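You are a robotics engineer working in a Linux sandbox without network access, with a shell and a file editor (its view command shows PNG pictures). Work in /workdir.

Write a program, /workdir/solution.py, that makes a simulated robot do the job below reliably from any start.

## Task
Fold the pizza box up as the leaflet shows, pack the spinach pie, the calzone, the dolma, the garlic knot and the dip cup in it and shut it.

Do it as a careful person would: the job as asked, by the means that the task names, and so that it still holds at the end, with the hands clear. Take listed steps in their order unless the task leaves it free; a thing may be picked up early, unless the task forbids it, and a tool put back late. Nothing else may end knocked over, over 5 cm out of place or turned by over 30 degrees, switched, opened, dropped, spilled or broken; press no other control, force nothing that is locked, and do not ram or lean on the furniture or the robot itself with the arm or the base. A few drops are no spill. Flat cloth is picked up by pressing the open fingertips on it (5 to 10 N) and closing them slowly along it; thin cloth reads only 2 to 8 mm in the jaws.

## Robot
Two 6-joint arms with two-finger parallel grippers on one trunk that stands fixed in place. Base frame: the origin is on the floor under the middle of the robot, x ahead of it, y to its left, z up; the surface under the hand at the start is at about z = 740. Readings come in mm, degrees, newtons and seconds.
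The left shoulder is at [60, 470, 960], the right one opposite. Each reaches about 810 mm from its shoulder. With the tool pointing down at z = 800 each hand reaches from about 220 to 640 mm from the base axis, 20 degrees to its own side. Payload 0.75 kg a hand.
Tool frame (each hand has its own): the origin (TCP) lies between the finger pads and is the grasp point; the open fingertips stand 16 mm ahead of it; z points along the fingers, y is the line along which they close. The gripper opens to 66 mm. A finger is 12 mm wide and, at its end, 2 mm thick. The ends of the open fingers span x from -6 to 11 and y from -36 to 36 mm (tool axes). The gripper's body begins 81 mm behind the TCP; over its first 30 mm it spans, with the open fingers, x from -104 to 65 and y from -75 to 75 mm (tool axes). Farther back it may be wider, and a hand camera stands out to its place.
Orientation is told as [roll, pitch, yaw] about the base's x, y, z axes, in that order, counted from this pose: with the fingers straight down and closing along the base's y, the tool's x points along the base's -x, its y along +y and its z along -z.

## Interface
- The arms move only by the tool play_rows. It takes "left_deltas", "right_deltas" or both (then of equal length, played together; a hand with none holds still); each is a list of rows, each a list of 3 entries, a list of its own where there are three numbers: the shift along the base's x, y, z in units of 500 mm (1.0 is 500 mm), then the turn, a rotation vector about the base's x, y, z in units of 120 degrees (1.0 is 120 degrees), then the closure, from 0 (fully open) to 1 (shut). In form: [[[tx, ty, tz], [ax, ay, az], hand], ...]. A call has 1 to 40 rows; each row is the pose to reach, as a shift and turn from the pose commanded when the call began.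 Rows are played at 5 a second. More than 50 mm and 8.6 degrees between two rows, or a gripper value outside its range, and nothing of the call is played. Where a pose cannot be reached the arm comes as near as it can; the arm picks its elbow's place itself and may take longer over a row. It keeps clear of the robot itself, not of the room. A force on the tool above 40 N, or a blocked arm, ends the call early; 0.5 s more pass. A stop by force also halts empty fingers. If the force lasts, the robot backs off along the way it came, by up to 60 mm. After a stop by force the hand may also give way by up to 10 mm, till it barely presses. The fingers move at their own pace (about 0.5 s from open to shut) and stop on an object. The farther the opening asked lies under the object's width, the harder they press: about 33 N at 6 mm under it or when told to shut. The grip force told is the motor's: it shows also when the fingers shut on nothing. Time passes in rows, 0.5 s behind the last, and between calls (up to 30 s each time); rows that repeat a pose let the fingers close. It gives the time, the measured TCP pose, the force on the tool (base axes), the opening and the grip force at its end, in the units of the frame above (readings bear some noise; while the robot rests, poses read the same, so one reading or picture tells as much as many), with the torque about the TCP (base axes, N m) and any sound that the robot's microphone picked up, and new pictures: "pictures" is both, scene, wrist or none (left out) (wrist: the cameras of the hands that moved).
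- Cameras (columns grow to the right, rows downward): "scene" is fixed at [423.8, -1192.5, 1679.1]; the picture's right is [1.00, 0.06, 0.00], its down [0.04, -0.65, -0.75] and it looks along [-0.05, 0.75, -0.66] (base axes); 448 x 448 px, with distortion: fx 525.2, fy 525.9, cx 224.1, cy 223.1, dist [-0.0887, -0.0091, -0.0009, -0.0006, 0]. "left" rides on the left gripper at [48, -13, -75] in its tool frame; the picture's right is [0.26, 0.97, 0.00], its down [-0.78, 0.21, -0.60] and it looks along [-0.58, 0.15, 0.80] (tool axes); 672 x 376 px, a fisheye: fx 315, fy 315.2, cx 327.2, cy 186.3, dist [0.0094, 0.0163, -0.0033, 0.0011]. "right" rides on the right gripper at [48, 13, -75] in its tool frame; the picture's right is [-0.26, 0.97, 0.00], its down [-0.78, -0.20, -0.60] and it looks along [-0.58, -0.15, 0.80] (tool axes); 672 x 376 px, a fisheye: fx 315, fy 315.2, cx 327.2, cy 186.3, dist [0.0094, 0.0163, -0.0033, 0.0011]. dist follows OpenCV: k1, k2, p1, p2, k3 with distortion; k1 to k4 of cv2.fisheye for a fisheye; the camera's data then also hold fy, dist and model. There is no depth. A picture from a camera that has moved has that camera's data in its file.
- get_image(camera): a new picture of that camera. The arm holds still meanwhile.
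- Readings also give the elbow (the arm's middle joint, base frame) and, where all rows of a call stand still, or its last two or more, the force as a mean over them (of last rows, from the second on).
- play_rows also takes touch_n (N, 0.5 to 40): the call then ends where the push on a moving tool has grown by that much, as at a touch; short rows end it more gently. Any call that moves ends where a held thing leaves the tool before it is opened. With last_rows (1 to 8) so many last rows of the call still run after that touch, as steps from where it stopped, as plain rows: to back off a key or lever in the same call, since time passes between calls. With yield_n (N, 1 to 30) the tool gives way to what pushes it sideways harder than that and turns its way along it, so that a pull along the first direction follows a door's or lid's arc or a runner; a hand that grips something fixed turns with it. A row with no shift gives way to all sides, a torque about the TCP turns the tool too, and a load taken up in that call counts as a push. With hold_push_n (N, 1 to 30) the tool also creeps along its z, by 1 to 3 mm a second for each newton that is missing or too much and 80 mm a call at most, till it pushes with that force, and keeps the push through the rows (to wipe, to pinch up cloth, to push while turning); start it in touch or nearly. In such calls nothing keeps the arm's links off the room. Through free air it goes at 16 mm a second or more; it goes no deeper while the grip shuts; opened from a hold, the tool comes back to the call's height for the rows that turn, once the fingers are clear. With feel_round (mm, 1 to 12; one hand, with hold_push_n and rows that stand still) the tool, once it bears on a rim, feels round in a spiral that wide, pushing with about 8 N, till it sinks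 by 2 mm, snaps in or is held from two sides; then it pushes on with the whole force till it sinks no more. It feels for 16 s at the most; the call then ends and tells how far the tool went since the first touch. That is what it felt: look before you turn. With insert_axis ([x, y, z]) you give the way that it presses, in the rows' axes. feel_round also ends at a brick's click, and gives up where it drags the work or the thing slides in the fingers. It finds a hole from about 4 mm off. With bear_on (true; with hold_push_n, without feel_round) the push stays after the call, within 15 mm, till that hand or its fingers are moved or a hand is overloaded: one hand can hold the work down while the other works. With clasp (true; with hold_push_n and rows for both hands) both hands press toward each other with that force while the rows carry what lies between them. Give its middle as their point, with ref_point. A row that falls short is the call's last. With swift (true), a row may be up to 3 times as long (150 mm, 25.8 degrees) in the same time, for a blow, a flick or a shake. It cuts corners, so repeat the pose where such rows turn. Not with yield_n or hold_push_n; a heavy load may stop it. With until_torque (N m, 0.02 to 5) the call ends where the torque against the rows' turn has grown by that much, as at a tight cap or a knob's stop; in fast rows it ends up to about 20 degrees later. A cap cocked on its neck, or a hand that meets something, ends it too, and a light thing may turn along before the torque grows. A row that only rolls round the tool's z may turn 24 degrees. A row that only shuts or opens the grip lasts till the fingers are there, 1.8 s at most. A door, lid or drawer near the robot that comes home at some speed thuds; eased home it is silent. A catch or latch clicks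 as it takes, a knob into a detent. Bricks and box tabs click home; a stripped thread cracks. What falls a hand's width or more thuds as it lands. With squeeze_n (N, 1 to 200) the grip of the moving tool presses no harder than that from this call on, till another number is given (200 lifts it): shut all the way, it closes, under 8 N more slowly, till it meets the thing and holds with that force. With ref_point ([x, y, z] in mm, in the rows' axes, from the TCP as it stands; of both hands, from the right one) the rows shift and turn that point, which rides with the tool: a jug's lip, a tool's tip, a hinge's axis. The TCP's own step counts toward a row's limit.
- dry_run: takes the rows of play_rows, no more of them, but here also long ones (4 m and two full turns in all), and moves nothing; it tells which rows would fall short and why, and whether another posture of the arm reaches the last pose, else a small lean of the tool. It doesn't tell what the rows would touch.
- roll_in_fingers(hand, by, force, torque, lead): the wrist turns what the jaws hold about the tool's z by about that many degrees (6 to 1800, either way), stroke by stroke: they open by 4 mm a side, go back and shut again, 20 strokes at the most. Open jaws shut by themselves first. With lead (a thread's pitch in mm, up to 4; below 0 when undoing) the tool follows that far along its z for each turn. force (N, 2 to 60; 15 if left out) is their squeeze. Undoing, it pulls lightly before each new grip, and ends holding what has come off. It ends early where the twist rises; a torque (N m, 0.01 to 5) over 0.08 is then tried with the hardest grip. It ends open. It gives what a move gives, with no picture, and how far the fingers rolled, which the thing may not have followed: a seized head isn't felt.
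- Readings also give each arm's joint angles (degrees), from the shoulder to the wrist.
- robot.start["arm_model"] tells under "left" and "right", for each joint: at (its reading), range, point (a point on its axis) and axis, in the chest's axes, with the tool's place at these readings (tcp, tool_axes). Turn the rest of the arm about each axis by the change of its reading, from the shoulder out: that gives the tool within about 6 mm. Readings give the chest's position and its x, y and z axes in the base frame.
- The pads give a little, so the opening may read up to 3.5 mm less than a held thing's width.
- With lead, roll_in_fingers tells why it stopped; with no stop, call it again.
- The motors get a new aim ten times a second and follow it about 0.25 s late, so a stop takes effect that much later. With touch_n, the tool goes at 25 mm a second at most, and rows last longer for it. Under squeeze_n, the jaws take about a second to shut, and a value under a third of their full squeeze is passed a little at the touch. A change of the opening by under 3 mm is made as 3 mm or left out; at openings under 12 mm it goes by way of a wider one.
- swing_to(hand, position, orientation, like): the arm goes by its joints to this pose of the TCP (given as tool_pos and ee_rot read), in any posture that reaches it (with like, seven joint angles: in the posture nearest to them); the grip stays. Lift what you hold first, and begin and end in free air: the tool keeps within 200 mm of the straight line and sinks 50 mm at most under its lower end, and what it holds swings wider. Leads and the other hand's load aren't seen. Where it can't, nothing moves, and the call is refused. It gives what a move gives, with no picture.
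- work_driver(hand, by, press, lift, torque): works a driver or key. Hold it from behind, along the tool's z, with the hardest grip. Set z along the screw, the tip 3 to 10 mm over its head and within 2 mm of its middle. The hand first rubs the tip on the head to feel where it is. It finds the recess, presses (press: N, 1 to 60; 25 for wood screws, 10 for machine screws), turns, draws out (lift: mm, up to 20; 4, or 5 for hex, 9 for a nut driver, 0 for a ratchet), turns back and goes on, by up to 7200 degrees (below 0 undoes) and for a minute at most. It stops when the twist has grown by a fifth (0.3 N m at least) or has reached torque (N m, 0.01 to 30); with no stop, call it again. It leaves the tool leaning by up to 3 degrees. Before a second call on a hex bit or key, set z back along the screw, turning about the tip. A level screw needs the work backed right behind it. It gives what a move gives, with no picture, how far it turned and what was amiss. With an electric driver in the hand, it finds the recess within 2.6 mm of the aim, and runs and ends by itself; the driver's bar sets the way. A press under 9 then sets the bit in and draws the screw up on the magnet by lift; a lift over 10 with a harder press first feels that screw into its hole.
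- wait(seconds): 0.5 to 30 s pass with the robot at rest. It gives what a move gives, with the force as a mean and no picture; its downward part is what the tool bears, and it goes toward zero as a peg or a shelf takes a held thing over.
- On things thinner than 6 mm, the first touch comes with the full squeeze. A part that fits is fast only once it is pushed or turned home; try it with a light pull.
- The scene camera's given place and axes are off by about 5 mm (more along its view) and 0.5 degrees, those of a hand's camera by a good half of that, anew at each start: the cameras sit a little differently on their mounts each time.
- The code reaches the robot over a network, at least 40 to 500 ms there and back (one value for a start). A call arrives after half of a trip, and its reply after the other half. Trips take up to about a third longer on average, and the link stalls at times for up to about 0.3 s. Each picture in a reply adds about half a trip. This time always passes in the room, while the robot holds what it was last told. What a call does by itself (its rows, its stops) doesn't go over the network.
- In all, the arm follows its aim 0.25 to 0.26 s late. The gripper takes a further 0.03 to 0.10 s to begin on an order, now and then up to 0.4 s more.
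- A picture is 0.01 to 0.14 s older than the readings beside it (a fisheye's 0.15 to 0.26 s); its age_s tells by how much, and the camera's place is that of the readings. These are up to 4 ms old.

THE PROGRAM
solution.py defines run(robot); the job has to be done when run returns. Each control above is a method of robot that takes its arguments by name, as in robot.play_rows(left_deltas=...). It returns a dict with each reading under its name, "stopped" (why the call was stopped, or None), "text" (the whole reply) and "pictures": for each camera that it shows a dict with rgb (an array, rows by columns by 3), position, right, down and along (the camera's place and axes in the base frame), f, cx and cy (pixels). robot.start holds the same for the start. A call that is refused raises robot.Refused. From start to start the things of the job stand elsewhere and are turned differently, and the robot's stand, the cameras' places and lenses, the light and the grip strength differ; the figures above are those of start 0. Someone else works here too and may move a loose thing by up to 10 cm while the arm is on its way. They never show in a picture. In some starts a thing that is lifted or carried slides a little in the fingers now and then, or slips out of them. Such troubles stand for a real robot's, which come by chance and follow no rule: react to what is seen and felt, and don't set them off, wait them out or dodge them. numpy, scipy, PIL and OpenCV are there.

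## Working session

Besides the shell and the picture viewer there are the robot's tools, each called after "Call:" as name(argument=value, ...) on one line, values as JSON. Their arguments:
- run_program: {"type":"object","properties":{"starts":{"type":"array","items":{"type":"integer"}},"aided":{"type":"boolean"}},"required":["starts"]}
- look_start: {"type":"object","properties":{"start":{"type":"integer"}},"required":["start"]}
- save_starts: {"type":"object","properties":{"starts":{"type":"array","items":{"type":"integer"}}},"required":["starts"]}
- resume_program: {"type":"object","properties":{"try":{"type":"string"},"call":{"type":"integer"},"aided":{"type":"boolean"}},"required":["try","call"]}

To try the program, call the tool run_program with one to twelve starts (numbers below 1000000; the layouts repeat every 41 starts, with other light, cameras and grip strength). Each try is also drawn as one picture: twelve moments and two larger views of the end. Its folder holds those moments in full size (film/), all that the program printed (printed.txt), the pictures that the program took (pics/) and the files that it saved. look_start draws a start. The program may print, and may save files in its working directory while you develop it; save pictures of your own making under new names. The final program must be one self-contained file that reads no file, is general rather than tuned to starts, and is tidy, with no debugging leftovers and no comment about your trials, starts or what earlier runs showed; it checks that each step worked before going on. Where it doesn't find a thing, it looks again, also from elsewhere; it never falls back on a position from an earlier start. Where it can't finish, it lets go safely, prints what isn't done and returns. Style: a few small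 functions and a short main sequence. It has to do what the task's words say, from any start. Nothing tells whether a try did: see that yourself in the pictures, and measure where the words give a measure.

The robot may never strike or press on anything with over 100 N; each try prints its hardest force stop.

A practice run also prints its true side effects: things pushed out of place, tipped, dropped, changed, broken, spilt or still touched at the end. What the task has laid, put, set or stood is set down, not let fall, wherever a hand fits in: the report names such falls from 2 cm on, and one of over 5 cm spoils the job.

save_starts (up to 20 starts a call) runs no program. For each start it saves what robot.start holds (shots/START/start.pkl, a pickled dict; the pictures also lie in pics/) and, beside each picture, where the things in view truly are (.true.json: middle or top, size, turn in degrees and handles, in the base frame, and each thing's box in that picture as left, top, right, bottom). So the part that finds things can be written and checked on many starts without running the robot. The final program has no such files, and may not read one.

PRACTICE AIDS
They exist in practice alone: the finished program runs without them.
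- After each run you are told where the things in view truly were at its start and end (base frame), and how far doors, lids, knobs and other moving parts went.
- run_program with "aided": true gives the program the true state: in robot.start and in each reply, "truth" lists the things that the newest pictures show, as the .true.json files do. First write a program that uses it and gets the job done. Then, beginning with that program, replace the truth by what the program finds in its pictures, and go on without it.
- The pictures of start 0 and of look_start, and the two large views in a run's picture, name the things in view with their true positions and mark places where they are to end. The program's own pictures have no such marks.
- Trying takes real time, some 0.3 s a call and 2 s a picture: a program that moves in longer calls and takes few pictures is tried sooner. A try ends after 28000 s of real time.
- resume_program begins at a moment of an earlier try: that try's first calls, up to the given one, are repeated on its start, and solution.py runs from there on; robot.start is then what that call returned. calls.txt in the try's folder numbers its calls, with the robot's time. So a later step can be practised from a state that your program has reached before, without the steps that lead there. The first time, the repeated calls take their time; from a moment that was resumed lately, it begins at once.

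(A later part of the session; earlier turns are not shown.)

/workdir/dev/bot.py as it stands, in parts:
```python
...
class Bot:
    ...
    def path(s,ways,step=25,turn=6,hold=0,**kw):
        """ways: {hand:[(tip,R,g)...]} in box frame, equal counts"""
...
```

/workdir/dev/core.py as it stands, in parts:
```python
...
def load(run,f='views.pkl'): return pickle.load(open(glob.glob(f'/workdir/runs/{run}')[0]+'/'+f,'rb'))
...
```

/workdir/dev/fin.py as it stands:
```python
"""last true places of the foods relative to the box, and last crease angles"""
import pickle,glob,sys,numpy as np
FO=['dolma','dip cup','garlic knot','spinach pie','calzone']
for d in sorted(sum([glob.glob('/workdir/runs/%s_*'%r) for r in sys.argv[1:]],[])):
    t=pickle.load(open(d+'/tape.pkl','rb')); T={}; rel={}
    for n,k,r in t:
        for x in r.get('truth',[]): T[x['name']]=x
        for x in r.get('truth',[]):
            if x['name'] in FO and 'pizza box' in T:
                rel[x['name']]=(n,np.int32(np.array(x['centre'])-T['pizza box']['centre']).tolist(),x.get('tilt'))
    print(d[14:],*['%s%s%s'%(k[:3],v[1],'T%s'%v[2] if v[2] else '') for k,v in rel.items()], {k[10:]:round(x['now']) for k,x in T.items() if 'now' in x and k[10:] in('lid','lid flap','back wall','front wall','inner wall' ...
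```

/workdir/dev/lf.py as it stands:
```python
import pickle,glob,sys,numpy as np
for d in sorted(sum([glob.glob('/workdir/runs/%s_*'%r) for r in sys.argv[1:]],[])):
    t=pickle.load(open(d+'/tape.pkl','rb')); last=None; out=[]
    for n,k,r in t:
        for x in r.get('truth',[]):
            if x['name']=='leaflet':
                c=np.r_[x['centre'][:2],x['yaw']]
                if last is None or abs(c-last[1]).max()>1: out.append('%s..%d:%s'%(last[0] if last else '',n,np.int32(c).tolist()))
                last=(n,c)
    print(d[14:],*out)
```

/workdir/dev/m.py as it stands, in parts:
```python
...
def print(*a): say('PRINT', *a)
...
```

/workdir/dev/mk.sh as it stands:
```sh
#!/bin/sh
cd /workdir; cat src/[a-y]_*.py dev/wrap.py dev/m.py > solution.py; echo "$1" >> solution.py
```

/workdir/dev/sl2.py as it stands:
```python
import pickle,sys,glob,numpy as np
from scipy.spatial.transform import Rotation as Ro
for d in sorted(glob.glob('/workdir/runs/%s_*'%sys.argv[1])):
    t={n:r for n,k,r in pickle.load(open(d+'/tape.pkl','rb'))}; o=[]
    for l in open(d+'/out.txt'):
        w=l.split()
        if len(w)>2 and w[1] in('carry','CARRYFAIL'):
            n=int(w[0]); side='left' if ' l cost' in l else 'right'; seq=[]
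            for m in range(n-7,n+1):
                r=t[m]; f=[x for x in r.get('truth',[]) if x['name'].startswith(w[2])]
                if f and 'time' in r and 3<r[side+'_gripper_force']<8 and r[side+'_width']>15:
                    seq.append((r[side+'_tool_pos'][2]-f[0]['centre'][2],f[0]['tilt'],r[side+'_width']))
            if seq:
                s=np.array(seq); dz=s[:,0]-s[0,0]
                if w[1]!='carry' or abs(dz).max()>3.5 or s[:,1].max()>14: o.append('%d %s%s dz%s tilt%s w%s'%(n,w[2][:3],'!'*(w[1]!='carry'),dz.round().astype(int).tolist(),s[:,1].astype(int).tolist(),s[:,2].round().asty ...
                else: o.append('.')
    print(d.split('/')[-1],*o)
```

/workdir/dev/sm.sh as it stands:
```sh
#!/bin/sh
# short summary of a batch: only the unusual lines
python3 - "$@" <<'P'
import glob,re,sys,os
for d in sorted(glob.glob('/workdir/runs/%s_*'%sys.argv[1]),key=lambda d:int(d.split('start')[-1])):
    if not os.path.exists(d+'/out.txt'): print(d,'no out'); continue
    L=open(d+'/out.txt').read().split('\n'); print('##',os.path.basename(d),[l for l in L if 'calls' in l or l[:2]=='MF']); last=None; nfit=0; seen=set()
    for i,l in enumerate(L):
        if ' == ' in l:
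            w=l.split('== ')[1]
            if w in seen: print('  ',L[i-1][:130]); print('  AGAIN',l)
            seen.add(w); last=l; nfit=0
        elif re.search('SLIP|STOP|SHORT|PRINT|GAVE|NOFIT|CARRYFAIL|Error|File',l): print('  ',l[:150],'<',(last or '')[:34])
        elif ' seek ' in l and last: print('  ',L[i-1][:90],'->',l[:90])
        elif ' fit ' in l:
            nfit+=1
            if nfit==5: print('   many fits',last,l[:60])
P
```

```bash
cd /workdir; cat > dev/gf.py <<'EOF'
import pickle,sys,glob,os,numpy as np
for d in sorted(sum([glob.glob('/workdir/runs/%s_*'%r) for r in sys.argv[1:]],[])):
    if not os.path.exists(d+'/tape.pkl'): continue
    t={n:r for n,k,r in pickle.load(open(d+'/tape.pkl','rb'))}; o=[]
    for l in open(d+'/out.txt'):
        w=l.split()
        if len(w)>2 and w[1] in('carry','CARRYFAIL'):
            n=int(w[0]); side='left' if ' l cost' in l else 'right'
            f=[t[m][side+'_gripper_force'] for m in range(n-9,n+1) if m in t and 'time' in t[m] and t[m][side+'_gripper_force']>1]
            if f: o.append('%s%s%.1f-%.1f'%(w[2][:3],'!'*(w[1]!='carry'),min(f),max(f)))
    print(d.split('/')[-1],*o)
EOF
python3 dev/gf.py 069 070 071
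```

```text
069_start0 cal4.1-4.4 spi2.3-3.3 dip5.2-5.9 dol2.8-3.7 dip3.3-3.7 gar2.0-3.1 spi3.9-5.1 cal4.1-5.0
069_start10 cal4.0-4.7 dol1.9-3.1 spi2.9-3.5 dip4.8-5.6 dol4.4-5.1 dip4.2-4.9 gar2.4-2.8 spi2.1-3.2 cal3.9-4.4
069_start11 spi4.7-5.2 cal3.6-4.0 dol3.0-4.0 dip3.6-4.0 gar5.4-6.1 spi3.8-4.5 cal3.3-3.9
069_start13 cal4.6-4.9 spi2.0-2.9 dol4.2-4.9
069_start14 spi2.7-3.2 dip3.4-4.0 cal4.0-4.5 dol2.9-3.5 dip4.7-5.4 gar5.3-5.9 spi2.4-3.1 cal4.0-4.8
069_start2 dol2.6-3.3 gar4.1-4.4 spi3.3-3.8 dip2.8-3.3
069_start6 gar4.2-4.8 dol2.7-3.3 cal3.7-4.0 dol2.8-3.3 dip4.4-5.4 gar4.3-4.8 spi2.4-3.2 cal3.7-4.8
069_start7 spi2.0-3.4 dol4.1-5.3 cal5.3-5.6 dip4.5-4.9 dol4.7-6.1 dip5.2-5.5 gar4.5-5.3 spi2.1-2.6 cal5.2-5.7
070_start11 spi3.1-3.9 cal3.3-4.6 dol3.4-4.3 dip3.1-4.1 gar4.2-4.9 spi2.7-3.1 cal5.5-6.1
070_start13 cal3.8-4.6 spi1.8-2.9 dol3.7-4.4 dol4.8-5.4 dip5.0-5.6 gar3.9-4.3 spi2.2-2.7 cal4.9-5.7
070_start15 spi2.2-2.6 dip3.0-4.4 gar4.0-4.9 cal3.6-4.5 dol3.8-4.4 dip5.3-6.4 gar5.5-6.0 spi4.7-5.2 cal4.2-4.4
070_start16 dip3.9-4.4 spi3.2-3.7 cal4.2-4.5 dol2.6-3.6 dol3.1-4.1 dip3.8-4.8 gar3.7-4.6 spi2.6-3.7 cal4.2-5.0
070_start17 cal5.4-5.7 dol2.5-3.6 dip2.4-4.7 gar5.0-5.4 spi1.9-2.3 cal4.9-5.8
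070_start18 dol2.9-3.5 cal3.9-4.5 spi2.0-3.0 dip3.7-4.3 dol2.9-3.5 dip3.5-4.3 gar3.4-4.0 spi4.9-5.3 cal5.6-6.2
070_start2 dol2.9-3.8 gar4.3-4.6 spi3.7-4.1 dip2.7-3.4 dol3.3-4.2 dip3.1-4.4 gar3.9-4.6 spi2.5-3.6 cal2.5-3.5
070_start6 gar4.0-4.7 dol2.7-3.9 cal4.8-5.6 dol2.9-3.2 dip3.8-4.5 gar5.3-5.8 spi2.5-4.8 cal2.2-3.1
071_start20 cal3.9-4.2 spi2.5-2.9 dol2.5-3.2 dip2.0-3.3 gar4.6-5.2 spi2.3-3.0 cal!3.7-4.3 cal3.7-4.0
071_start21 cal2.3-3.0 dol2.7-3.4 gar4.0-5.2 dol2.8-3.4 dip3.1-4.0 gar4.7-5.2 spi2.4-3.3 cal1.6-2.8
071_start23 cal5.6-6.1 spi2.6-3.5 dip2.8-3.5 dol3.7-4.6 dip3.9-4.2 gar2.2-3.2 spi4.3-4.9 cal2.4-3.3
071_start24 cal3.8-4.6 dip3.1-4.0 spi!3.3-3.3 dol2.7-3.6 dip1.3-4.3 gar3.3-4.3 spi2.3-2.9 cal4.2-4.9
071_start26 spi2.6-3.5 dip2.2-2.8 cal2.9-4.6 dol4.3-4.8 dip3.6-4.2 gar2.1-3.4 spi3.5-3.9 cal!4.7-4.7 cal3.6-4.0
071_start27 dip4.7-5.7 spi2.2-3.1 dol2.3-2.9 cal3.9-4.8 dol2.7-3.4 dip4.7-5.4 gar4.8-5.5 spi2.2-3.4 cal!6.2-6.2 cal5.4-6.1
071_start28 dol2.8-3.1 dip2.9-4.1 gar5.8-6.2 dol3.9-4.8 dip2.7-4.9 gar2.2-2.9 spi3.2-3.8 cal2.2-2.7
071_start29 dip3.2-4.1 spi2.7-3.0 cal3.3-4.1 dol2.2-3.0 dip2.8-3.0 gar2.4-2.7 spi4.4-5.7 cal3.7-4.6
071_start30 dip3.5-4.7 spi3.1-3.7 cal2.6-2.9 dol2.9-3.8 dip3.4-4.5 gar2.1-2.8 spi2.6-3.3 cal4.1-4.6
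071_start6 gar4.0-4.5 dol2.8-3.7 cal2.8-3.4 dol2.6-3.3 dip4.2-4.7 gar4.0-4.6 spi2.1-3.1 cal4.0-4.6
```

```bash
cd /workdir; sh dev/mk.sh ""
```

```text
(no output)
```

Call:
run_program(starts=[31,32,33,34,35,36,37,38,39], aided=true)

```text
start 31: the program ran to its end; ended at 1453 s after 526 calls; force stops 0; side effects: none; picture: runs/074_start31/film.png
truly, at the start (base frame, mm): pizza box middle [407.0, 86.0, 741.0], turned 176.0 degrees; spinach pie middle [395.0, 387.0, 751.0], turned -149.0 degrees; pizza box inside top [407.0, 84.0, 743.0], turned 176.0 degrees; calzone middle [599.0, 193.0, 751.0], turned 7.0 degrees; dolma middle [425.0, -387.0, 750.0], turned 177.0 degrees; garlic knot middle [599.0, -111.0, 751.0], turned -59.0 degrees; dip cup middle [571.0, 323.0, 752.0], turned -160.0 degrees; pizza box back wall middle [398.0, -35.0, 741.0], turned to -0.0 degrees (shut 90.0, open 0.0); pizza box right back ear middle [282.0, -26.0, 741.0], turned to 0.0 degrees (shut 90.0, open 0.0); pizza box lid middle [390.0, -151.0, 741.0], turned to 0.0 degrees (shut 90.0, open 0.0); pizza box right lid wing middle [283.0, -146.0, 741.0], turned to 0.0 degrees (shut 90.0, open 0.0); pizza box right side middle [291.0, 95.0, 741.0], turned to 0.0 degrees (shut 90.0, open 0.0); pizza box left back ear middle [514.0, -43.0, 741.0], turned to 0.0 degrees (shut 90.0, open 0.0); pizza box left lid wing middle [495.0, -162.0, 741.0], turned to 0.0 degrees (shut 90.0, open 0.0); pizza box right front ear middle [300.0, 217.0, 741.0], turned to -0.0 degrees (shut 90.0, open 0.0); pizza box front wall middle [416.0, 207.0, 741.0], turned to -0.0 degrees (shut 90.0, open 0.0)
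truly, at the end (base frame, mm): pizza box middle [400.0, 21.0, 741.0], turned -177.0 degrees; pizza box inside top [400.0, 19.0, 743.0], turned -177.0 degrees; pizza box wall top middle [396.0, 114.0, 791.0], turned to 88.5 degrees (shut 90.0, open 0.0); pizza box front wall middle [396.0, 118.0, 766.0], turned to 89.4 degrees (shut 90.0, open 0.0); pizza box lid flap middle [396.0, 106.0, 765.0], turned to 86.2 degrees (shut 90.0, open 0.0); pizza box back wall middle [405.0, -76.0, 766.0], turned to 88.0 degrees (shut 90.0, open 0.0)
truly, parts that move: pizza box back wall turns from 90 (shut) to 0 (open) degrees: -0 at the start, -3.3 to 90.7 on the way, 88 at the end; pizza box right back ear turns from 90 (shut) to 0 (open) degrees: 0 at the start, -59.5 to 158.7 on the way, 90 at the end; pizza box lid turns from 90 (shut) to 0 (open) degrees: 0 at the start, -1.4 to 93.7 on the way, 93.7 at the end; pizza box right lid wing turns from 90 (shut) to 0 (open) degrees: 0 at the start, 0 to 160 on the way, 95.1 at the end; pizza box right side turns from 90 (shut) to 0 (open) degrees: 0 at the start, 0 to 154.9 on the way, 89.8 at the end; pizza box left back ear turns from 90 (shut) to 0 (open) degrees: 0 at the start, -74.9 to 157.2 on the way, 90 at the end; pizza box left lid wing turns from 90 (shut) to 0 (open) degrees: 0 at the start, 0 to 161.9 on the way, 96.1 at the end; pizza box right front ear turns from 90 (shut) to 0 (open) degrees: -0 at the start, -59.5 to 147.3 on the way, 89.6 at the end

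start 32: the program ran to its end; ended at 1468 s after 512 calls; force stops 0; side effects: none; picture: runs/074_start32/film.png
truly, at the start (base frame, mm): pizza box middle [415.0, -32.0, 741.0], turned -156.0 degrees; spinach pie middle [312.0, 220.0, 751.0], turned 118.0 degrees; pizza box inside top [415.0, -33.0, 743.0], turned -156.0 degrees; calzone middle [369.0, 325.0, 751.0], turned 111.0 degrees; dolma middle [430.0, -466.0, 750.0], turned 68.0 degrees; garlic knot middle [360.0, -553.0, 751.0], turned -14.0 degrees; dip cup middle [553.0, 346.0, 752.0], turned 52.0 degrees; pizza box right back ear middle [359.0, -190.0, 741.0], turned to 0.0 degrees (shut 90.0, open 0.0); pizza box inner wall middle [342.0, 129.0, 741.0], turned to 0.0 degrees (shut 90.0, open 0.0); pizza box wall top middle [353.0, 104.0, 741.0], turned to -0.0 degrees (shut 90.0, open 0.0); pizza box front wall middle [364.0, 79.0, 741.0], turned to -0.0 degrees (shut 90.0, open 0.0); pizza box left front ear middle [470.0, 128.0, 741.0], turned to -0.0 degrees (shut 90.0, open 0.0); pizza box back wall middle [465.0, -142.0, 741.0], turned to -0.0 degrees (shut 90.0, open 0.0); pizza box right side middle [309.0, -80.0, 741.0], turned to 0.0 degrees (shut 90.0, open 0.0); pizza box right lid wing middle [418.0, -295.0, 741.0], turned to 0.0 degrees (shut 90.0, open 0.0); pizza box lid middle [513.0, -248.0, 741.0], turned to 0.0 degrees (shut 90.0, open 0.0)
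truly, at the end (base frame, mm): pizza box middle [394.0, 13.0, 741.0], turned -178.0 degrees; pizza box wall top middle [391.0, 107.0, 791.0], turned to 89.6 degrees (shut 90.0, open 0.0); pizza box front wall middle [391.0, 110.0, 766.0], turned to 89.4 degrees (shut 90.0, open 0.0); pizza box lid flap middle [392.0, 99.0, 765.0], turned to 86.2 degrees (shut 90.0, open 0.0); pizza box back wall middle [397.0, -84.0, 766.0], turned to 88.0 degrees (shut 90.0, open 0.0)
truly, parts that move: pizza box right back ear turns from 90 (shut) to 0 (open) degrees: 0 at the start, -66.7 to 158.1 on the way, 90 at the end; pizza box inner wall turns from 90 (shut) to 0 (open) degrees: 0 at the start, 0 to 110.3 on the way, 89.6 at the end; pizza box wall top turns from 90 (shut) to 0 (open) degrees: -0 at the start, -0 to 97.8 on the way, 89.6 at the end; pizza box front wall turns from 90 (shut) to 0 (open) degrees: -0 at the start, -0 to 90.5 on the way, 89.4 at the end; pizza box left front ear turns from 90 (shut) to 0 (open) degrees: -0 at the start, -74.9 to 149.1 on the way, 89.6 at the end; pizza box back wall turns from 90 (shut) to 0 (open) degrees: -0 at the start, -5.9 to 90.7 on the way, 88 at the end; pizza box right side turns from 90 (shut) to 0 (open) degrees: 0 at the start, 0 to 157.1 on the way, 89.9 at the end; pizza box right lid wing turns from 90 (shut) to 0 (open) degrees: 0 at the start, 0 to 157.5 on the way, 94.1 at the end

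start 33: the program ran to its end; ended at 1480 s after 517 calls; force stops 0; side effects: none; picture: runs/074_start33/film.png
truly, at the start (base frame, mm): pizza box middle [443.0, 191.0, 741.0], turned 170.0 degrees; spinach pie middle [315.0, 475.0, 751.0], turned 43.0 degrees; pizza box inside top [443.0, 190.0, 743.0], turned 170.0 degrees; calzone middle [546.0, 439.0, 751.0], turned 0.0 degrees; dolma middle [384.0, -420.0, 750.0], turned -103.0 degrees; garlic knot middle [231.0, -214.0, 751.0], turned -139.0 degrees; dip cup middle [408.0, 469.0, 752.0], turned -92.0 degrees; pizza box right lid wing middle [297.0, -28.0, 741.0], turned to 0.0 degrees (shut 90.0, open 0.0); pizza box lid middle [403.0, -43.0, 741.0], turned to 0.0 degrees (shut 90.0, open 0.0); pizza box right back ear middle [308.0, 92.0, 741.0], turned to 0.0 degrees (shut 90.0, open 0.0); pizza box lid flap middle [383.0, -152.0, 741.0], turned to 0.0 degrees (shut 90.0, open 0.0); pizza box back wall middle [422.0, 72.0, 741.0], turned to -0.0 degrees (shut 90.0, open 0.0); pizza box left lid wing middle [507.0, -64.0, 741.0], turned to 0.0 degrees (shut 90.0, open 0.0); pizza box right front ear middle [350.0, 332.0, 741.0], turned to -0.0 degrees (shut 90.0, open 0.0); pizza box right side middle [329.0, 211.0, 741.0], turned to 0.0 degrees (shut 90.0, open 0.0); pizza box inner wall middle [474.0, 365.0, 741.0], turned to 0.0 degrees (shut 90.0, open 0.0)
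truly, at the end (base frame, mm): pizza box middle [400.0, 26.0, 741.0], turned -177.0 degrees; pizza box wall top middle [396.0, 120.0, 791.0], turned to 88.5 degrees (shut 90.0, open 0.0); pizza box front wall middle [395.0, 123.0, 766.0], turned to 89.4 degrees (shut 90.0, open 0.0); pizza box inner wall middle [396.0, 116.0, 767.0], turned to 90.6 degrees (shut 90.0, open 0.0); pizza box lid flap middle [396.0, 111.0, 764.0], turned to 85.3 degrees (shut 90.0, open 0.0); pizza box back wall middle [405.0, -71.0, 766.0], turned to 87.6 degrees (shut 90.0, open 0.0)
truly, parts that move: pizza box right lid wing turns from 90 (shut) to 0 (open) degrees: 0 at the start, 0 to 162.2 on the way, 96.4 at the end; pizza box lid turns from 90 (shut) to 0 (open) degrees: 0 at the start, -1.5 to 94.4 on the way, 94.4 at the end; pizza box right back ear turns from 90 (shut) to 0 (open) degrees: 0 at the start, -65.3 to 158.1 on the way, 89.8 at the end; pizza box lid flap turns from 90 (shut) to 0 (open) degrees: 0 at the start, 0 to 119.4 on the way, 85.3 at the end; pizza box back wall turns from 90 (shut) to 0 (open) degrees: -0 at the start, -2.2 to 90.7 on the way, 87.6 at the end; pizza box left lid wing turns from 90 (shut) to 0 (open) degrees: 0 at the start, 0 to 159.5 on the way, 94.5 at the end; pizza box right front ear turns from 90 (shut) to 0 (open) degrees: -0 at the start, -65.4 to 147.7 on the way, 89.6 at the end; pizza box right side turns from 90 (shut) to 0 (open) degrees: 0 at the start, 0 to 156.7 on the way, 90 at the end

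start 34: the program ran to its end; ended at 1448 s after 498 calls; force stops 0; side effects: none; picture: runs/074_start34/film.png
truly, at the start (base frame, mm): pizza box middle [384.0, 60.0, 741.0], turned 177.0 degrees; spinach pie middle [269.0, 304.0, 751.0], turned -170.0 degrees; pizza box inside top [384.0, 58.0, 743.0], turned 177.0 degrees; calzone middle [591.0, 209.0, 751.0], turned -43.0 degrees; dolma middle [261.0, -373.0, 750.0], turned -83.0 degrees; garlic knot middle [397.0, -371.0, 751.0], turned -9.0 degrees; dip cup middle [551.0, 8.0, 752.0], turned 43.0 degrees; pizza box front wall middle [390.0, 181.0, 741.0], turned to -0.0 degrees (shut 90.0, open 0.0); pizza box right front ear middle [274.0, 188.0, 741.0], turned to -0.0 degrees (shut 90.0, open 0.0); pizza box right side middle [268.0, 65.0, 741.0], turned to 0.0 degrees (shut 90.0, open 0.0); pizza box wall top middle [392.0, 209.0, 741.0], turned to -0.0 degrees (shut 90.0, open 0.0); pizza box inner wall middle [393.0, 236.0, 741.0], turned to 0.0 degrees (shut 90.0, open 0.0); pizza box right lid wing middle [266.0, -175.0, 741.0], turned to 0.0 degrees (shut 90.0, open 0.0); pizza box right back ear middle [262.0, -55.0, 741.0], turned to 0.0 degrees (shut 90.0, open 0.0); pizza box lid middle [372.0, -177.0, 741.0], turned to 0.0 degrees (shut 90.0, open 0.0); pizza box left front ear middle [506.0, 176.0, 741.0], turned to -0.0 degrees (shut 90.0, open 0.0)
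truly, at the end (base frame, mm): pizza box middle [407.0, 26.0, 741.0], turned -178.0 degrees; pizza box wall top middle [403.0, 119.0, 791.0], turned to 89.7 degrees (shut 90.0, open 0.0); pizza box front wall middle [403.0, 123.0, 766.0], turned to 89.4 degrees (shut 90.0, open 0.0); pizza box lid flap middle [403.0, 111.0, 766.0], turned to 86.1 degrees (shut 90.0, open 0.0); pizza box back wall middle [411.0, -72.0, 766.0], turned to 87.7 degrees (shut 90.0, open 0.0)
truly, parts that move: pizza box front wall turns from 90 (shut) to 0 (open) degrees: -0 at the start, -0 to 90.5 on the way, 89.4 at the end; pizza box right front ear turns from 90 (shut) to 0 (open) degrees: -0 at the start, -66.3 to 147.6 on the way, 89.6 at the end; pizza box right side turns from 90 (shut) to 0 (open) degrees: 0 at the start, 0 to 157 on the way, 89.9 at the end; pizza box wall top turns from 90 (shut) to 0 (open) degrees: -0 at the start, -0 to 97.6 on the way, 89.7 at the end; pizza box inner wall turns from 90 (shut) to 0 (open) degrees: 0 at the start, -0.1 to 110 on the way, 89.5 at the end; pizza box right lid wing turns from 90 (shut) to 0 (open) degrees: 0 at the start, 0 to 159 on the way, 94.2 at the end; pizza box right back ear turns from 90 (shut) to 0 (open) degrees: 0 at the start, -66.3 to 158.1 on the way, 90 at the end; pizza box lid turns from 90 (shut) to 0 (open) degrees: 0 at the start, -2.5 to 94 on the way, 93.7 at the end

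start 35: the program ran to its end; ended at 1612 s after 530 calls; force stops 1, the hardest at 40 N; side effects: none; picture: runs/074_start35/film.png
truly, at the start (base frame, mm): pizza box middle [432.0, 37.0, 741.0], turned -169.0 degrees; spinach pie middle [513.0, 316.0, 751.0], turned 50.0 degrees; pizza box inside top [433.0, 35.0, 743.0], turned -169.0 degrees; calzone middle [289.0, 290.0, 751.0], turned -180.0 degrees; dolma middle [275.0, -146.0, 750.0], turned -94.0 degrees; garlic knot middle [494.0, -471.0, 751.0], turned -74.0 degrees; dip cup middle [633.0, 118.0, 752.0], turned -116.0 degrees; pizza box wall top middle [405.0, 184.0, 741.0], turned to -0.0 degrees (shut 90.0, open 0.0); pizza box inner wall middle [400.0, 211.0, 741.0], turned to 0.0 degrees (shut 90.0, open 0.0); pizza box front wall middle [410.0, 156.0, 741.0], turned to -0.0 degrees (shut 90.0, open 0.0); pizza box right front ear middle [296.0, 136.0, 741.0], turned to -0.0 degrees (shut 90.0, open 0.0); pizza box right back ear middle [341.0, -103.0, 741.0], turned to 0.0 degrees (shut 90.0, open 0.0); pizza box left front ear middle [524.0, 179.0, 741.0], turned to -0.0 degrees (shut 90.0, open 0.0); pizza box back wall middle [455.0, -82.0, 741.0], turned to -0.0 degrees (shut 90.0, open 0.0); pizza box right side middle [318.0, 16.0, 741.0], turned to 0.0 degrees (shut 90.0, open 0.0); pizza box right lid wing middle [372.0, -219.0, 741.0], turned to 0.0 degrees (shut 90.0, open 0.0)
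truly, at the end (base frame, mm): pizza box middle [399.0, 26.0, 741.0], turned -177.0 degrees; pizza box inside top [399.0, 25.0, 743.0], turned -177.0 degrees; pizza box wall top middle [394.0, 120.0, 790.0], turned to 91.3 degrees (shut 90.0, open 0.0); pizza box front wall middle [394.0, 123.0, 766.0], turned to 89.4 degrees (shut 90.0, open 0.0); pizza box inner wall middle [394.0, 116.0, 766.0], turned to 87.9 degrees (shut 90.0, open 0.0); pizza box lid flap middle [395.0, 112.0, 764.0], turned to 86.1 degrees (shut 90.0, open 0.0); pizza box back wall middle [403.0, -71.0, 766.0], turned to 88.2 degrees (shut 90.0, open 0.0)
truly, parts that move: pizza box wall top turns from 90 (shut) to 0 (open) degrees: -0 at the start, -0 to 97.7 on the way, 91.3 at the end; pizza box inner wall turns from 90 (shut) to 0 (open) degrees: 0 at the start, 0 to 109 on the way, 87.9 at the end; pizza box front wall turns from 90 (shut) to 0 (open) degrees: -0 at the start, -0 to 90.6 on the way, 89.4 at the end; pizza box right front ear turns from 90 (shut) to 0 (open) degrees: -0 at the start, -62.7 to 146.9 on the way, 89.6 at the end; pizza box right back ear turns from 90 (shut) to 0 (open) degrees: 0 at the start, -62.6 to 157.7 on the way, 89.7 at the end; pizza box left front ear turns from 90 (shut) to 0 (open) degrees: -0 at the start, -74.3 to 148.6 on the way, 89.6 at the end; pizza box back wall turns from 90 (shut) to 0 (open) degrees: -0 at the start, -2.7 to 90.7 on the way, 88.2 at the end; pizza box right side turns from 90 (shut) to 0 (open) degrees: 0 at the start, 0 to 155.8 on the way, 89.8 at the end

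start 36: the program ran to its end; ended at 1568 s after 574 calls; force stops 0; side effects: none; picture: runs/074_start36/film.png
truly, at the start (base frame, mm): pizza box middle [387.0, 195.0, 741.0], turned 151.0 degrees; spinach pie middle [250.0, 396.0, 751.0], turned -93.0 degrees; pizza box inside top [386.0, 194.0, 743.0], turned 151.0 degrees; calzone middle [439.0, 534.0, 751.0], turned -159.0 degrees; dolma middle [264.0, -273.0, 750.0], turned -73.0 degrees; garlic knot middle [229.0, -175.0, 751.0], turned 58.0 degrees; dip cup middle [569.0, 427.0, 752.0], turned -116.0 degrees; pizza box lid middle [272.0, -12.0, 741.0], turned to 0.0 degrees (shut 90.0, open 0.0); pizza box back wall middle [328.0, 89.0, 741.0], turned to -0.0 degrees (shut 90.0, open 0.0); pizza box right front ear middle [345.0, 359.0, 741.0], turned to -0.0 degrees (shut 90.0, open 0.0); pizza box right lid wing middle [177.0, 37.0, 741.0], turned to 0.0 degrees (shut 90.0, open 0.0); pizza box right back ear middle [227.0, 146.0, 741.0], turned to 0.0 degrees (shut 90.0, open 0.0); pizza box inner wall middle [473.0, 350.0, 741.0], turned to 0.0 degrees (shut 90.0, open 0.0); pizza box wall top middle [460.0, 326.0, 741.0], turned to -0.0 degrees (shut 90.0, open 0.0); pizza box front wall middle [446.0, 301.0, 741.0], turned to -0.0 degrees (shut 90.0, open 0.0); pizza box left lid wing middle [363.0, -67.0, 741.0], turned to 0.0 degrees (shut 90.0, open 0.0)
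truly, at the end (base frame, mm): pizza box middle [400.0, 27.0, 741.0], turned -178.0 degrees; pizza box wall top middle [396.0, 121.0, 791.0], turned to 90.0 degrees (shut 90.0, open 0.0); pizza box front wall middle [396.0, 124.0, 766.0], turned to 89.4 degrees (shut 90.0, open 0.0); pizza box inner wall middle [396.0, 117.0, 766.0], turned to 89.2 degrees (shut 90.0, open 0.0); pizza box lid flap middle [397.0, 112.0, 764.0], turned to 85.4 degrees (shut 90.0, open 0.0); pizza box back wall middle [403.0, -70.0, 766.0], turned to 87.6 degrees (shut 90.0, open 0.0)
truly, parts that move: pizza box lid turns from 90 (shut) to 0 (open) degrees: 0 at the start, -1.6 to 94.4 on the way, 94.4 at the end; pizza box back wall turns from 90 (shut) to 0 (open) degrees: -0 at the start, -2.7 to 90.7 on the way, 87.6 at the end; pizza box right front ear turns from 90 (shut) to 0 (open) degrees: -0 at the start, -62.9 to 148.1 on the way, 89.6 at the end; pizza box right lid wing turns from 90 (shut) to 0 (open) degrees: 0 at the start, 0 to 157.5 on the way, 93.5 at the end; pizza box right back ear turns from 90 (shut) to 0 (open) degrees: 0 at the start, -62.9 to 158.4 on the way, 90 at the end; pizza box inner wall turns from 90 (shut) to 0 (open) degrees: 0 at the start, 0 to 109.8 on the way, 89.2 at the end; pizza box wall top turns from 90 (shut) to 0 (open) degrees: -0 at the start, -0 to 97.7 on the way, 90 at the end; pizza box front wall turns from 90 (shut) to 0 (open) degrees: -0 at the start, -0 to 90.5 on the way, 89.4 at the end

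start 37: the program ran to its end; ended at 1700 s after 530 calls; force stops 0; side effects: none; picture: runs/074_start37/film.png
truly, at the start (base frame, mm): pizza box middle [479.0, 22.0, 741.0], turned -177.0 degrees; spinach pie middle [387.0, 305.0, 751.0], turned -117.0 degrees; pizza box inside top [479.0, 20.0, 743.0], turned -177.0 degrees; calzone middle [496.0, 387.0, 751.0], turned 149.0 degrees; dolma middle [331.0, -353.0, 750.0], turned -76.0 degrees; garlic knot middle [323.0, -495.0, 751.0], turned -23.0 degrees; dip cup middle [636.0, 355.0, 752.0], turned -94.0 degrees; pizza box right front ear middle [356.0, 138.0, 741.0], turned to -0.0 degrees (shut 90.0, open 0.0); pizza box wall top middle [470.0, 171.0, 741.0], turned to -0.0 degrees (shut 90.0, open 0.0); pizza box inner wall middle [469.0, 198.0, 741.0], turned to 0.0 degrees (shut 90.0, open 0.0); pizza box front wall middle [472.0, 143.0, 741.0], turned to -0.0 degrees (shut 90.0, open 0.0); pizza box right side middle [363.0, 16.0, 741.0], turned to 0.0 degrees (shut 90.0, open 0.0); pizza box left front ear middle [587.0, 151.0, 741.0], turned to -0.0 degrees (shut 90.0, open 0.0); pizza box right back ear middle [370.0, -105.0, 741.0], turned to 0.0 degrees (shut 90.0, open 0.0); pizza box right lid wing middle [386.0, -224.0, 741.0], turned to 0.0 degrees (shut 90.0, open 0.0); pizza box left side middle [595.0, 29.0, 741.0], turned to 0.0 degrees (shut 90.0, open 0.0)
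truly, at the end (base frame, mm): pizza box middle [395.0, 23.0, 741.0], turned -177.0 degrees; pizza box inside top [395.0, 21.0, 743.0], turned -177.0 degrees; pizza box wall top middle [390.0, 117.0, 791.0], turned to 89.3 degrees (shut 90.0, open 0.0); pizza box front wall middle [390.0, 120.0, 766.0], turned to 89.4 degrees (shut 90.0, open 0.0); pizza box lid flap middle [391.0, 108.0, 767.0], turned to 86.1 degrees (shut 90.0, open 0.0); pizza box back wall middle [399.0, -74.0, 766.0], turned to 87.5 degrees (shut 90.0, open 0.0)
truly, parts that move: pizza box right front ear turns from 90 (shut) to 0 (open) degrees: -0 at the start, -62.8 to 147 on the way, 89.6 at the end; pizza box wall top turns from 90 (shut) to 0 (open) degrees: -0 at the start, -0 to 97.1 on the way, 89.3 at the end; pizza box inner wall turns from 90 (shut) to 0 (open) degrees: 0 at the start, 0 to 109.5 on the way, 89.9 at the end; pizza box front wall turns from 90 (shut) to 0 (open) degrees: -0 at the start, -0 to 90.6 on the way, 89.4 at the end; pizza box right side turns from 90 (shut) to 0 (open) degrees: 0 at the start, 0 to 155.9 on the way, 89.8 at the end; pizza box left front ear turns from 90 (shut) to 0 (open) degrees: -0 at the start, -75.7 to 148.5 on the way, 89.6 at the end; pizza box right back ear turns from 90 (shut) to 0 (open) degrees: 0 at the start, -62.8 to 158.1 on the way, 89.6 at the end; pizza box right lid wing turns from 90 (shut) to 0 (open) degrees: 0 at the start, 0 to 160.2 on the way, 95.5 at the end

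start 38: the program ran to its end; ended at 1606 s after 529 calls; force stops 0; side effects: none; picture: runs/074_start38/film.png
truly, at the start (base frame, mm): pizza box middle [401.0, 27.0, 741.0], turned -161.0 degrees; spinach pie middle [492.0, 318.0, 751.0], turned -104.0 degrees; pizza box inside top [402.0, 25.0, 743.0], turned -161.0 degrees; calzone middle [256.0, 261.0, 751.0], turned -56.0 degrees; dolma middle [228.0, -67.0, 750.0], turned 53.0 degrees; garlic knot middle [427.0, -426.0, 751.0], turned 49.0 degrees; dip cup middle [362.0, 352.0, 752.0], turned -66.0 degrees; pizza box right back ear middle [332.0, -126.0, 741.0], turned to 0.0 degrees (shut 90.0, open 0.0); pizza box right side middle [292.0, -12.0, 741.0], turned to 0.0 degrees (shut 90.0, open 0.0); pizza box back wall middle [441.0, -87.0, 741.0], turned to -0.0 degrees (shut 90.0, open 0.0); pizza box inner wall middle [342.0, 193.0, 741.0], turned to 0.0 degrees (shut 90.0, open 0.0); pizza box wall top middle [352.0, 168.0, 741.0], turned to -0.0 degrees (shut 90.0, open 0.0); pizza box right lid wing middle [381.0, -235.0, 741.0], turned to 0.0 degrees (shut 90.0, open 0.0); pizza box lid middle [480.0, -197.0, 741.0], turned to 0.0 degrees (shut 90.0, open 0.0); pizza box front wall middle [361.0, 141.0, 741.0], turned to -0.0 degrees (shut 90.0, open 0.0); pizza box right front ear middle [251.0, 104.0, 741.0], turned to -0.0 degrees (shut 90.0, open 0.0)
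truly, at the end (base frame, mm): pizza box middle [395.0, 24.0, 741.0], turned -177.0 degrees; pizza box inside top [395.0, 22.0, 743.0], turned -177.0 degrees; pizza box wall top middle [389.0, 118.0, 790.0], turned to 90.8 degrees (shut 90.0, open 0.0); pizza box front wall middle [389.0, 121.0, 766.0], turned to 89.4 degrees (shut 90.0, open 0.0); pizza box lid flap middle [390.0, 109.0, 764.0], turned to 85.5 degrees (shut 90.0, open 0.0); pizza box back wall middle [400.0, -73.0, 766.0], turned to 87.8 degrees (shut 90.0, open 0.0)
truly, parts that move: pizza box right back ear turns from 90 (shut) to 0 (open) degrees: 0 at the start, -65.4 to 157.3 on the way, 90 at the end; pizza box right side turns from 90 (shut) to 0 (open) degrees: 0 at the start, 0 to 156.7 on the way, 89.9 at the end; pizza box back wall turns from 90 (shut) to 0 (open) degrees: -0 at the start, -5.7 to 90.6 on the way, 87.8 at the end; pizza box inner wall turns from 90 (shut) to 0 (open) degrees: 0 at the start, 0 to 109.5 on the way, 88.4 at the end; pizza box wall top turns from 90 (shut) to 0 (open) degrees: -0 at the start, -0.1 to 97.7 on the way, 90.8 at the end; pizza box right lid wing turns from 90 (shut) to 0 (open) degrees: 0 at the start, 0 to 160.6 on the way, 95.7 at the end; pizza box lid turns from 90 (shut) to 0 (open) degrees: 0 at the start, -1.5 to 94.3 on the way, 94.2 at the end; pizza box front wall turns from 90 (shut) to 0 (open) degrees: -0 at the start, -0 to 90.6 on the way, 89.4 at the end

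start 39: the program ran to its end; ended at 1678 s after 571 calls; force stops 0; side effects: none; picture: runs/074_start39/film.png
truly, at the start (base frame, mm): pizza box middle [369.0, 116.0, 741.0], turned -166.0 degrees; spinach pie middle [335.0, 384.0, 751.0], turned 80.0 degrees; pizza box inside top [369.0, 114.0, 743.0], turned -166.0 degrees; calzone middle [427.0, 418.0, 751.0], turned -88.0 degrees; dolma middle [513.0, -297.0, 750.0], turned 20.0 degrees; garlic knot middle [238.0, -403.0, 751.0], turned 137.0 degrees; dip cup middle [565.0, 66.0, 752.0], turned 123.0 degrees; pizza box left front ear middle [451.0, 263.0, 741.0], turned to -0.0 degrees (shut 90.0, open 0.0); pizza box wall top middle [332.0, 260.0, 741.0], turned to -0.0 degrees (shut 90.0, open 0.0); pizza box inner wall middle [326.0, 287.0, 741.0], turned to 0.0 degrees (shut 90.0, open 0.0); pizza box front wall middle [339.0, 233.0, 741.0], turned to -0.0 degrees (shut 90.0, open 0.0); pizza box right lid wing middle [325.0, -144.0, 741.0], turned to 0.0 degrees (shut 90.0, open 0.0); pizza box left side middle [481.0, 144.0, 741.0], turned to 0.0 degrees (shut 90.0, open 0.0); pizza box lid middle [427.0, -114.0, 741.0], turned to 0.0 degrees (shut 90.0, open 0.0); pizza box right back ear middle [286.0, -30.0, 741.0], turned to 0.0 degrees (shut 90.0, open 0.0); pizza box back wall middle [398.0, -2.0, 741.0], turned to -0.0 degrees (shut 90.0, open 0.0)
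truly, at the end (base frame, mm): pizza box middle [398.0, 21.0, 741.0], turned -177.0 degrees; pizza box inside top [398.0, 19.0, 743.0], turned -177.0 degrees; pizza box wall top middle [393.0, 115.0, 791.0], turned to 89.8 degrees (shut 90.0, open 0.0); pizza box front wall middle [393.0, 118.0, 766.0], turned to 89.4 degrees (shut 90.0, open 0.0); pizza box lid flap middle [394.0, 106.0, 764.0], turned to 86.0 degrees (shut 90.0, open 0.0); pizza box back wall middle [402.0, -76.0, 766.0], turned to 88.2 degrees (shut 90.0, open 0.0)
truly, parts that move: pizza box left front ear turns from 90 (shut) to 0 (open) degrees: -0 at the start, -75.8 to 148.1 on the way, 89.6 at the end; pizza box wall top turns from 90 (shut) to 0 (open) degrees: -0 at the start, -0 to 98 on the way, 89.8 at the end; pizza box inner wall turns from 90 (shut) to 0 (open) degrees: 0 at the start, 0 to 109.1 on the way, 89.4 at the end; pizza box front wall turns from 90 (shut) to 0 (open) degrees: -0 at the start, -0 to 90.5 on the way, 89.4 at the end; pizza box right lid wing turns from 90 (shut) to 0 (open) degrees: 0 at the start, 0 to 160.8 on the way, 95.3 at the end; pizza box left side turns from 90 (shut) to 0 (open) degrees: 0 at the start, 0 to 160 on the way, 90.5 at the end; pizza box lid turns from 90 (shut) to 0 (open) degrees: 0 at the start, -1.9 to 94 on the way, 93.8 at the end; pizza box right back ear turns from 90 (shut) to 0 (open) degrees: 0 at the start, -57.5 to 158.3 on the way, 89.8 at the end
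```

```bash
cd /workdir; sh dev/sm.sh 074; python3 dev/lf.py 074; python3 dev/sl2.py 074; python3 dev/fin.py 074
```

```text
## 074_start31 ['MF 64 0.0 0.0 0.0 0.0', '526 calls 933 s real']
   106 SLIP [30 11 7.] < 96 == fold the near side up
   112 SLIP [29 10 8.] < 96 == fold the near side up
   118 SLIP [29 12 7.] < 96 == fold the near side up
   PRINT fold the near side up: the finger slips off the edge < 96 == fold the near side up
   124 fit 416 0.001 [409 137 -2.] [-3.7 0.3 0.2] ns=-2/0 nfe=1/0 nbe=1/0
  AGAIN 124 == fold the near side up
## 074_start32 ['MF 66 0.0 0.0 0.0 0.0', '512 calls 930 s real']
## 074_start33 ['MF 66 0.0 0.0 0.0 0.0', '517 calls 958 s real']
   many fits 17 == bring the blank within reach 98 fit 433 0.001 [399 134 -1.] [ 1 -1 -0.6]
   416 see garli [ 337 -368 0.] 0.46 d=0 [1 2.]  -> 429 seek ('garl', 336, -368, 0)
## 074_start34 ['MF 62 0.0 0.0 0.0 0.0', '498 calls 920 s real']
## 074_start35 ['MF 68 0.0 0.001 0.001 0.001', '530 calls 1014 s real']
   282 STOP stopped in row 19 (left hand): the force on the tool passed its limit at 40 N (the readings are from after the < 265 == fold the far wing up
   PRINT fold the far wing up: stopped in row 19 (left hand): the force on the tool passed its limit at 40 N (the readings are from after the stop); the  < 265 == fold the far wing up
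   291 fit 484 0.001 [354 145 -4.] [ 1 -2.9 0.3] Fwg=60/56
  AGAIN 291 == fold the far wing up
## 074_start36 ['MF 80 0.0 0.0 0.0 0.0', '574 calls 983 s real']
   89 NOFIT 66 0.058 [400 135 0.] [ 3.9 -4.4 15 ] < 17 == bring the blank within reach
   many fits 17 == bring the blank within reach 153 fit 1989 0.001 [398 134 -4.] [1.3 1.1 0 ]
   378 SLIP [-6 13 3.] < 362 == fold the flap up
## 074_start37 ['MF 66 0.0 0.0 0.0 0.0', '530 calls 1055 s real']
   34 see dolma [ 332 -330 90.] 0.22 d=20 [ 5 -42.]  -> 47 seek ('dolm', 328, -287, 105)
## 074_start38 ['MF 68 0.0 0.0 0.0 0.0', '529 calls 1010 s real']
## 074_start39 ['MF 72 0.0 0.0 0.0 0.0', '571 calls 1058 s real']
   495 STOP stopped in row 6 (left hand): the held thing left the tool; the commanded pose is now the measured one < 489 == pack the calzone
   496 CARRYFAIL calzo l cost 6 [361 65 179.] w 49.2 < 489 == pack the calzone
   501 anchor right [-0 -0 0.] -> 513 seek ('calz', 396, 472, 0)
   516 fit 647 0.000 [396 28 -1.] [-0.8 6.2 0.1]
  AGAIN 516 == pack the calzone
074_start31 ..33:[783, 80, -98]
074_start32 ..509:[778, -180, -83]
074_start33 ..514:[725, -24, -78]
074_start34 ..47:[727, -139, -93]
074_start35 ..427:[797, -134, -91]
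074_start36 ..19:[682, 96, -97]
074_start37 ..426:[798, 12, -81]
074_start38 ..527:[727, -17, -81]
074_start39 ..61:[760, 71, -97]
074_start31 . . . . . .
074_start32 . . . . .
074_start33 . . . . .
074_start34 . . 58 dip dz[0, -3, -4, -4] tilt[0, 0, 0, 0] w[51, 51, 51, 51] . . . .
074_start35 . . . . . . . .
074_start36 . . . . . . . .
074_start37 . . . . . . .
074_start38 . . . . . . . .
074_start39 . . 72 dip dz[0, -4, -4, -5] tilt[0, 0, 0, 0] w[53, 53, 53, 53] 450 dip dz[0, 5, 6, 3] tilt[0, 1, 1, 0] w[52, 52, 52, 51] . . 496 cal! dz[0] tilt[0] w[40] .
074_start31 spi[40, 36, 13] cal[-38, 35, 13] dol[46, -39, 12] gar[1, -40, 13] dip[-47, -34, 14] {'back wall': 88, 'lid': 94, 'front wall': 89, 'inner wall': 91, 'lid flap': 86}
074_start32 spi[38, 33, 13] cal[-38, 39, 13] dol[45, -38, 12] gar[4, -46, 13] dip[-49, -33, 14] {'inner wall': 90, 'front wall': 89, 'back wall': 88, 'lid': 94, 'lid flap': 86}
074_start33 spi[40, 36, 13] cal[-39, 34, 13] dol[43, -47, 12] gar[6, -40, 13] dip[-47, -35, 14] {'lid': 94, 'lid flap': 85, 'back wall': 88, 'inner wall': 91, 'front wall': 89}
074_start34 spi[39, 37, 13] cal[-37, 40, 13] dol[50, -42, 12] gar[9, -42, 13] dip[-48, -34, 14] {'front wall': 89, 'inner wall': 90, 'lid': 94, 'back wall': 88, 'lid flap': 86}
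074_start35 spi[40, 38, 13] cal[-38, 36, 13] dol[45, -41, 12] gar[6, -43, 13] dip[-51, -33, 14] {'inner wall': 88, 'front wall': 89, 'back wall': 88, 'lid': 94, 'lid flap': 86}
074_start36 spi[39, 36, 13] cal[-40, 40, 13] dol[42, -49, 12] gar[1, -39, 13] dip[-48, -33, 14] {'lid': 94, 'back wall': 88, 'inner wall': 89, 'front wall': 89, 'lid flap': 85}
074_start37 spi[40, 36, 13] cal[-40, 38, 13] dol[44, -40, 12] gar[6, -40, 13] dip[-44, -35, 14] {'inner wall': 90, 'front wall': 89, 'back wall': 88, 'lid': 94, 'lid flap': 86}
074_start38 spi[39, 39, 13] cal[-37, 39, 13] dol[43, -37, 12] gar[4, -39, 13] dip[-48, -32, 14] {'back wall': 88, 'inner wall': 88, 'lid': 94, 'front wall': 89, 'lid flap': 86}
074_start39 spi[38, 36, 13] cal[-38, 39, 13] dol[48, -37, 12] gar[8, -42, 13] dip[-49, -30, 14] {'inner wall': 89, 'front wall': 89, 'lid': 94, 'back wall': 88, 'lid flap': 86}
```

```bash
cd /workdir; grep -A1 -E "^(10[0-9]|11[0-9]|12[89]|13[0-9]) F" runs/074_start31/log.txt | grep -v '^--' | grep -E " F " | cut -c1-120; echo; grep -c "" /dev/null; grep -h SLIP runs/07[014]*/out.txt | wc -l; for d in runs/07[014]*; do echo $d $(grep -E "SLIP" $d/out.txt | cut -d' ' -f1,3- | tr '\n' ' '); done | grep '\['
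```

```text
102 F [-118 5 24.] e[ 0.8 -0.8 0.3] F[0 0 0.] w57.6 
103 F [-118 5 12.] e[ 1 -0.4 0.9] F[0 0 0.] w57.6 
104 F [-118 5 4.] e[-0.6 2.8 -2.6] F[ 0 0 -7.] w57.6 
105 F [-112 5 4.] e[ 1.9 6 -2.2] F[14 -0 -4.] w60.0 
106 F [-106 11 21.] e[30.3 10.8 6.9] F[15 -0 1.] w57.6 
107 F [-119 11 28.] e[ 0.8 -1.5 0.1] F[0 0 0.] w57.6 
108 F [-116 11 22.] e[-0.8 1.2 -0.2] F[0 0 0.] w57.6 
109 F [-116 11 10.] e[-0.2 0.6 0.1] F[0 0 0.] w57.6 
110 F [-116 11 2.] e[-1.3 2.6 -0.4] F[ 0 0 -7.] w57.8 
111 F [-110 11 2.] e[1 3.9 0.1] F[14 -0 -4.] w60.2 
112 F [-105 15 21.] e[29.5 10.5 8 ] F[15 -0 1.] w57.6 
113 F [-118 15 28.] e[ 0.8 -0.4 0.3] F[0 0 0.] w57.6 
114 F [-115 15 22.] e[-2.4 2.2 -1.6] F[0 0 0.] w57.6 
115 F [-115 15 10.] e[-1.4 1.3 -1.4] F[0 0 0.] w57.6 
116 F [-115 15 2.] e[-2 2.1 -0.1] F[ 0 0 -7.] w58.0 
117 F [-109 15 2.] e[1.7 3.6 0 ] F[14 -0 -4.] w60.4 
118 F [-103 19 21.] e[28.9 11.9 6.8] F[15 -0 1.] w57.6 
119 F [-116 19 29.] e[ 0.7 0.3 -0.7] F[0 0 0.] w57.6 
128 F [411 187 4.] e[-3.3 2.1 -2.4] F[ 0 0 -10.] w0.0 
135 F [392 184 4.] e[-3.8 3.2 -2 ] F[ -3 -1 -10.] w0.0 
136 F [392 184 29.] e[ 0.8 0.9 -1.2] F[0 0 0.] w0.0 
137 F [ 0 170 170.] e[-0.1 1.3 3.1] F[0 0 0.] w66.0 

0
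11
runs/070_start15 381 [-5 13 2.]
runs/070_start16 349 [-6 15 3.]
runs/070_start17 290 [-5 13 3.]
runs/071_start20 141 [30 11 7.]
runs/071_start23 391 [26 -9 4.]
runs/071_start29 137 [31 12 6.] 143 [30 11 8.]
runs/074_start31 106 [30 11 7.] 112 [29 10 8.] 118 [29 12 7.]
runs/074_start36 378 [-6 13 3.]
```

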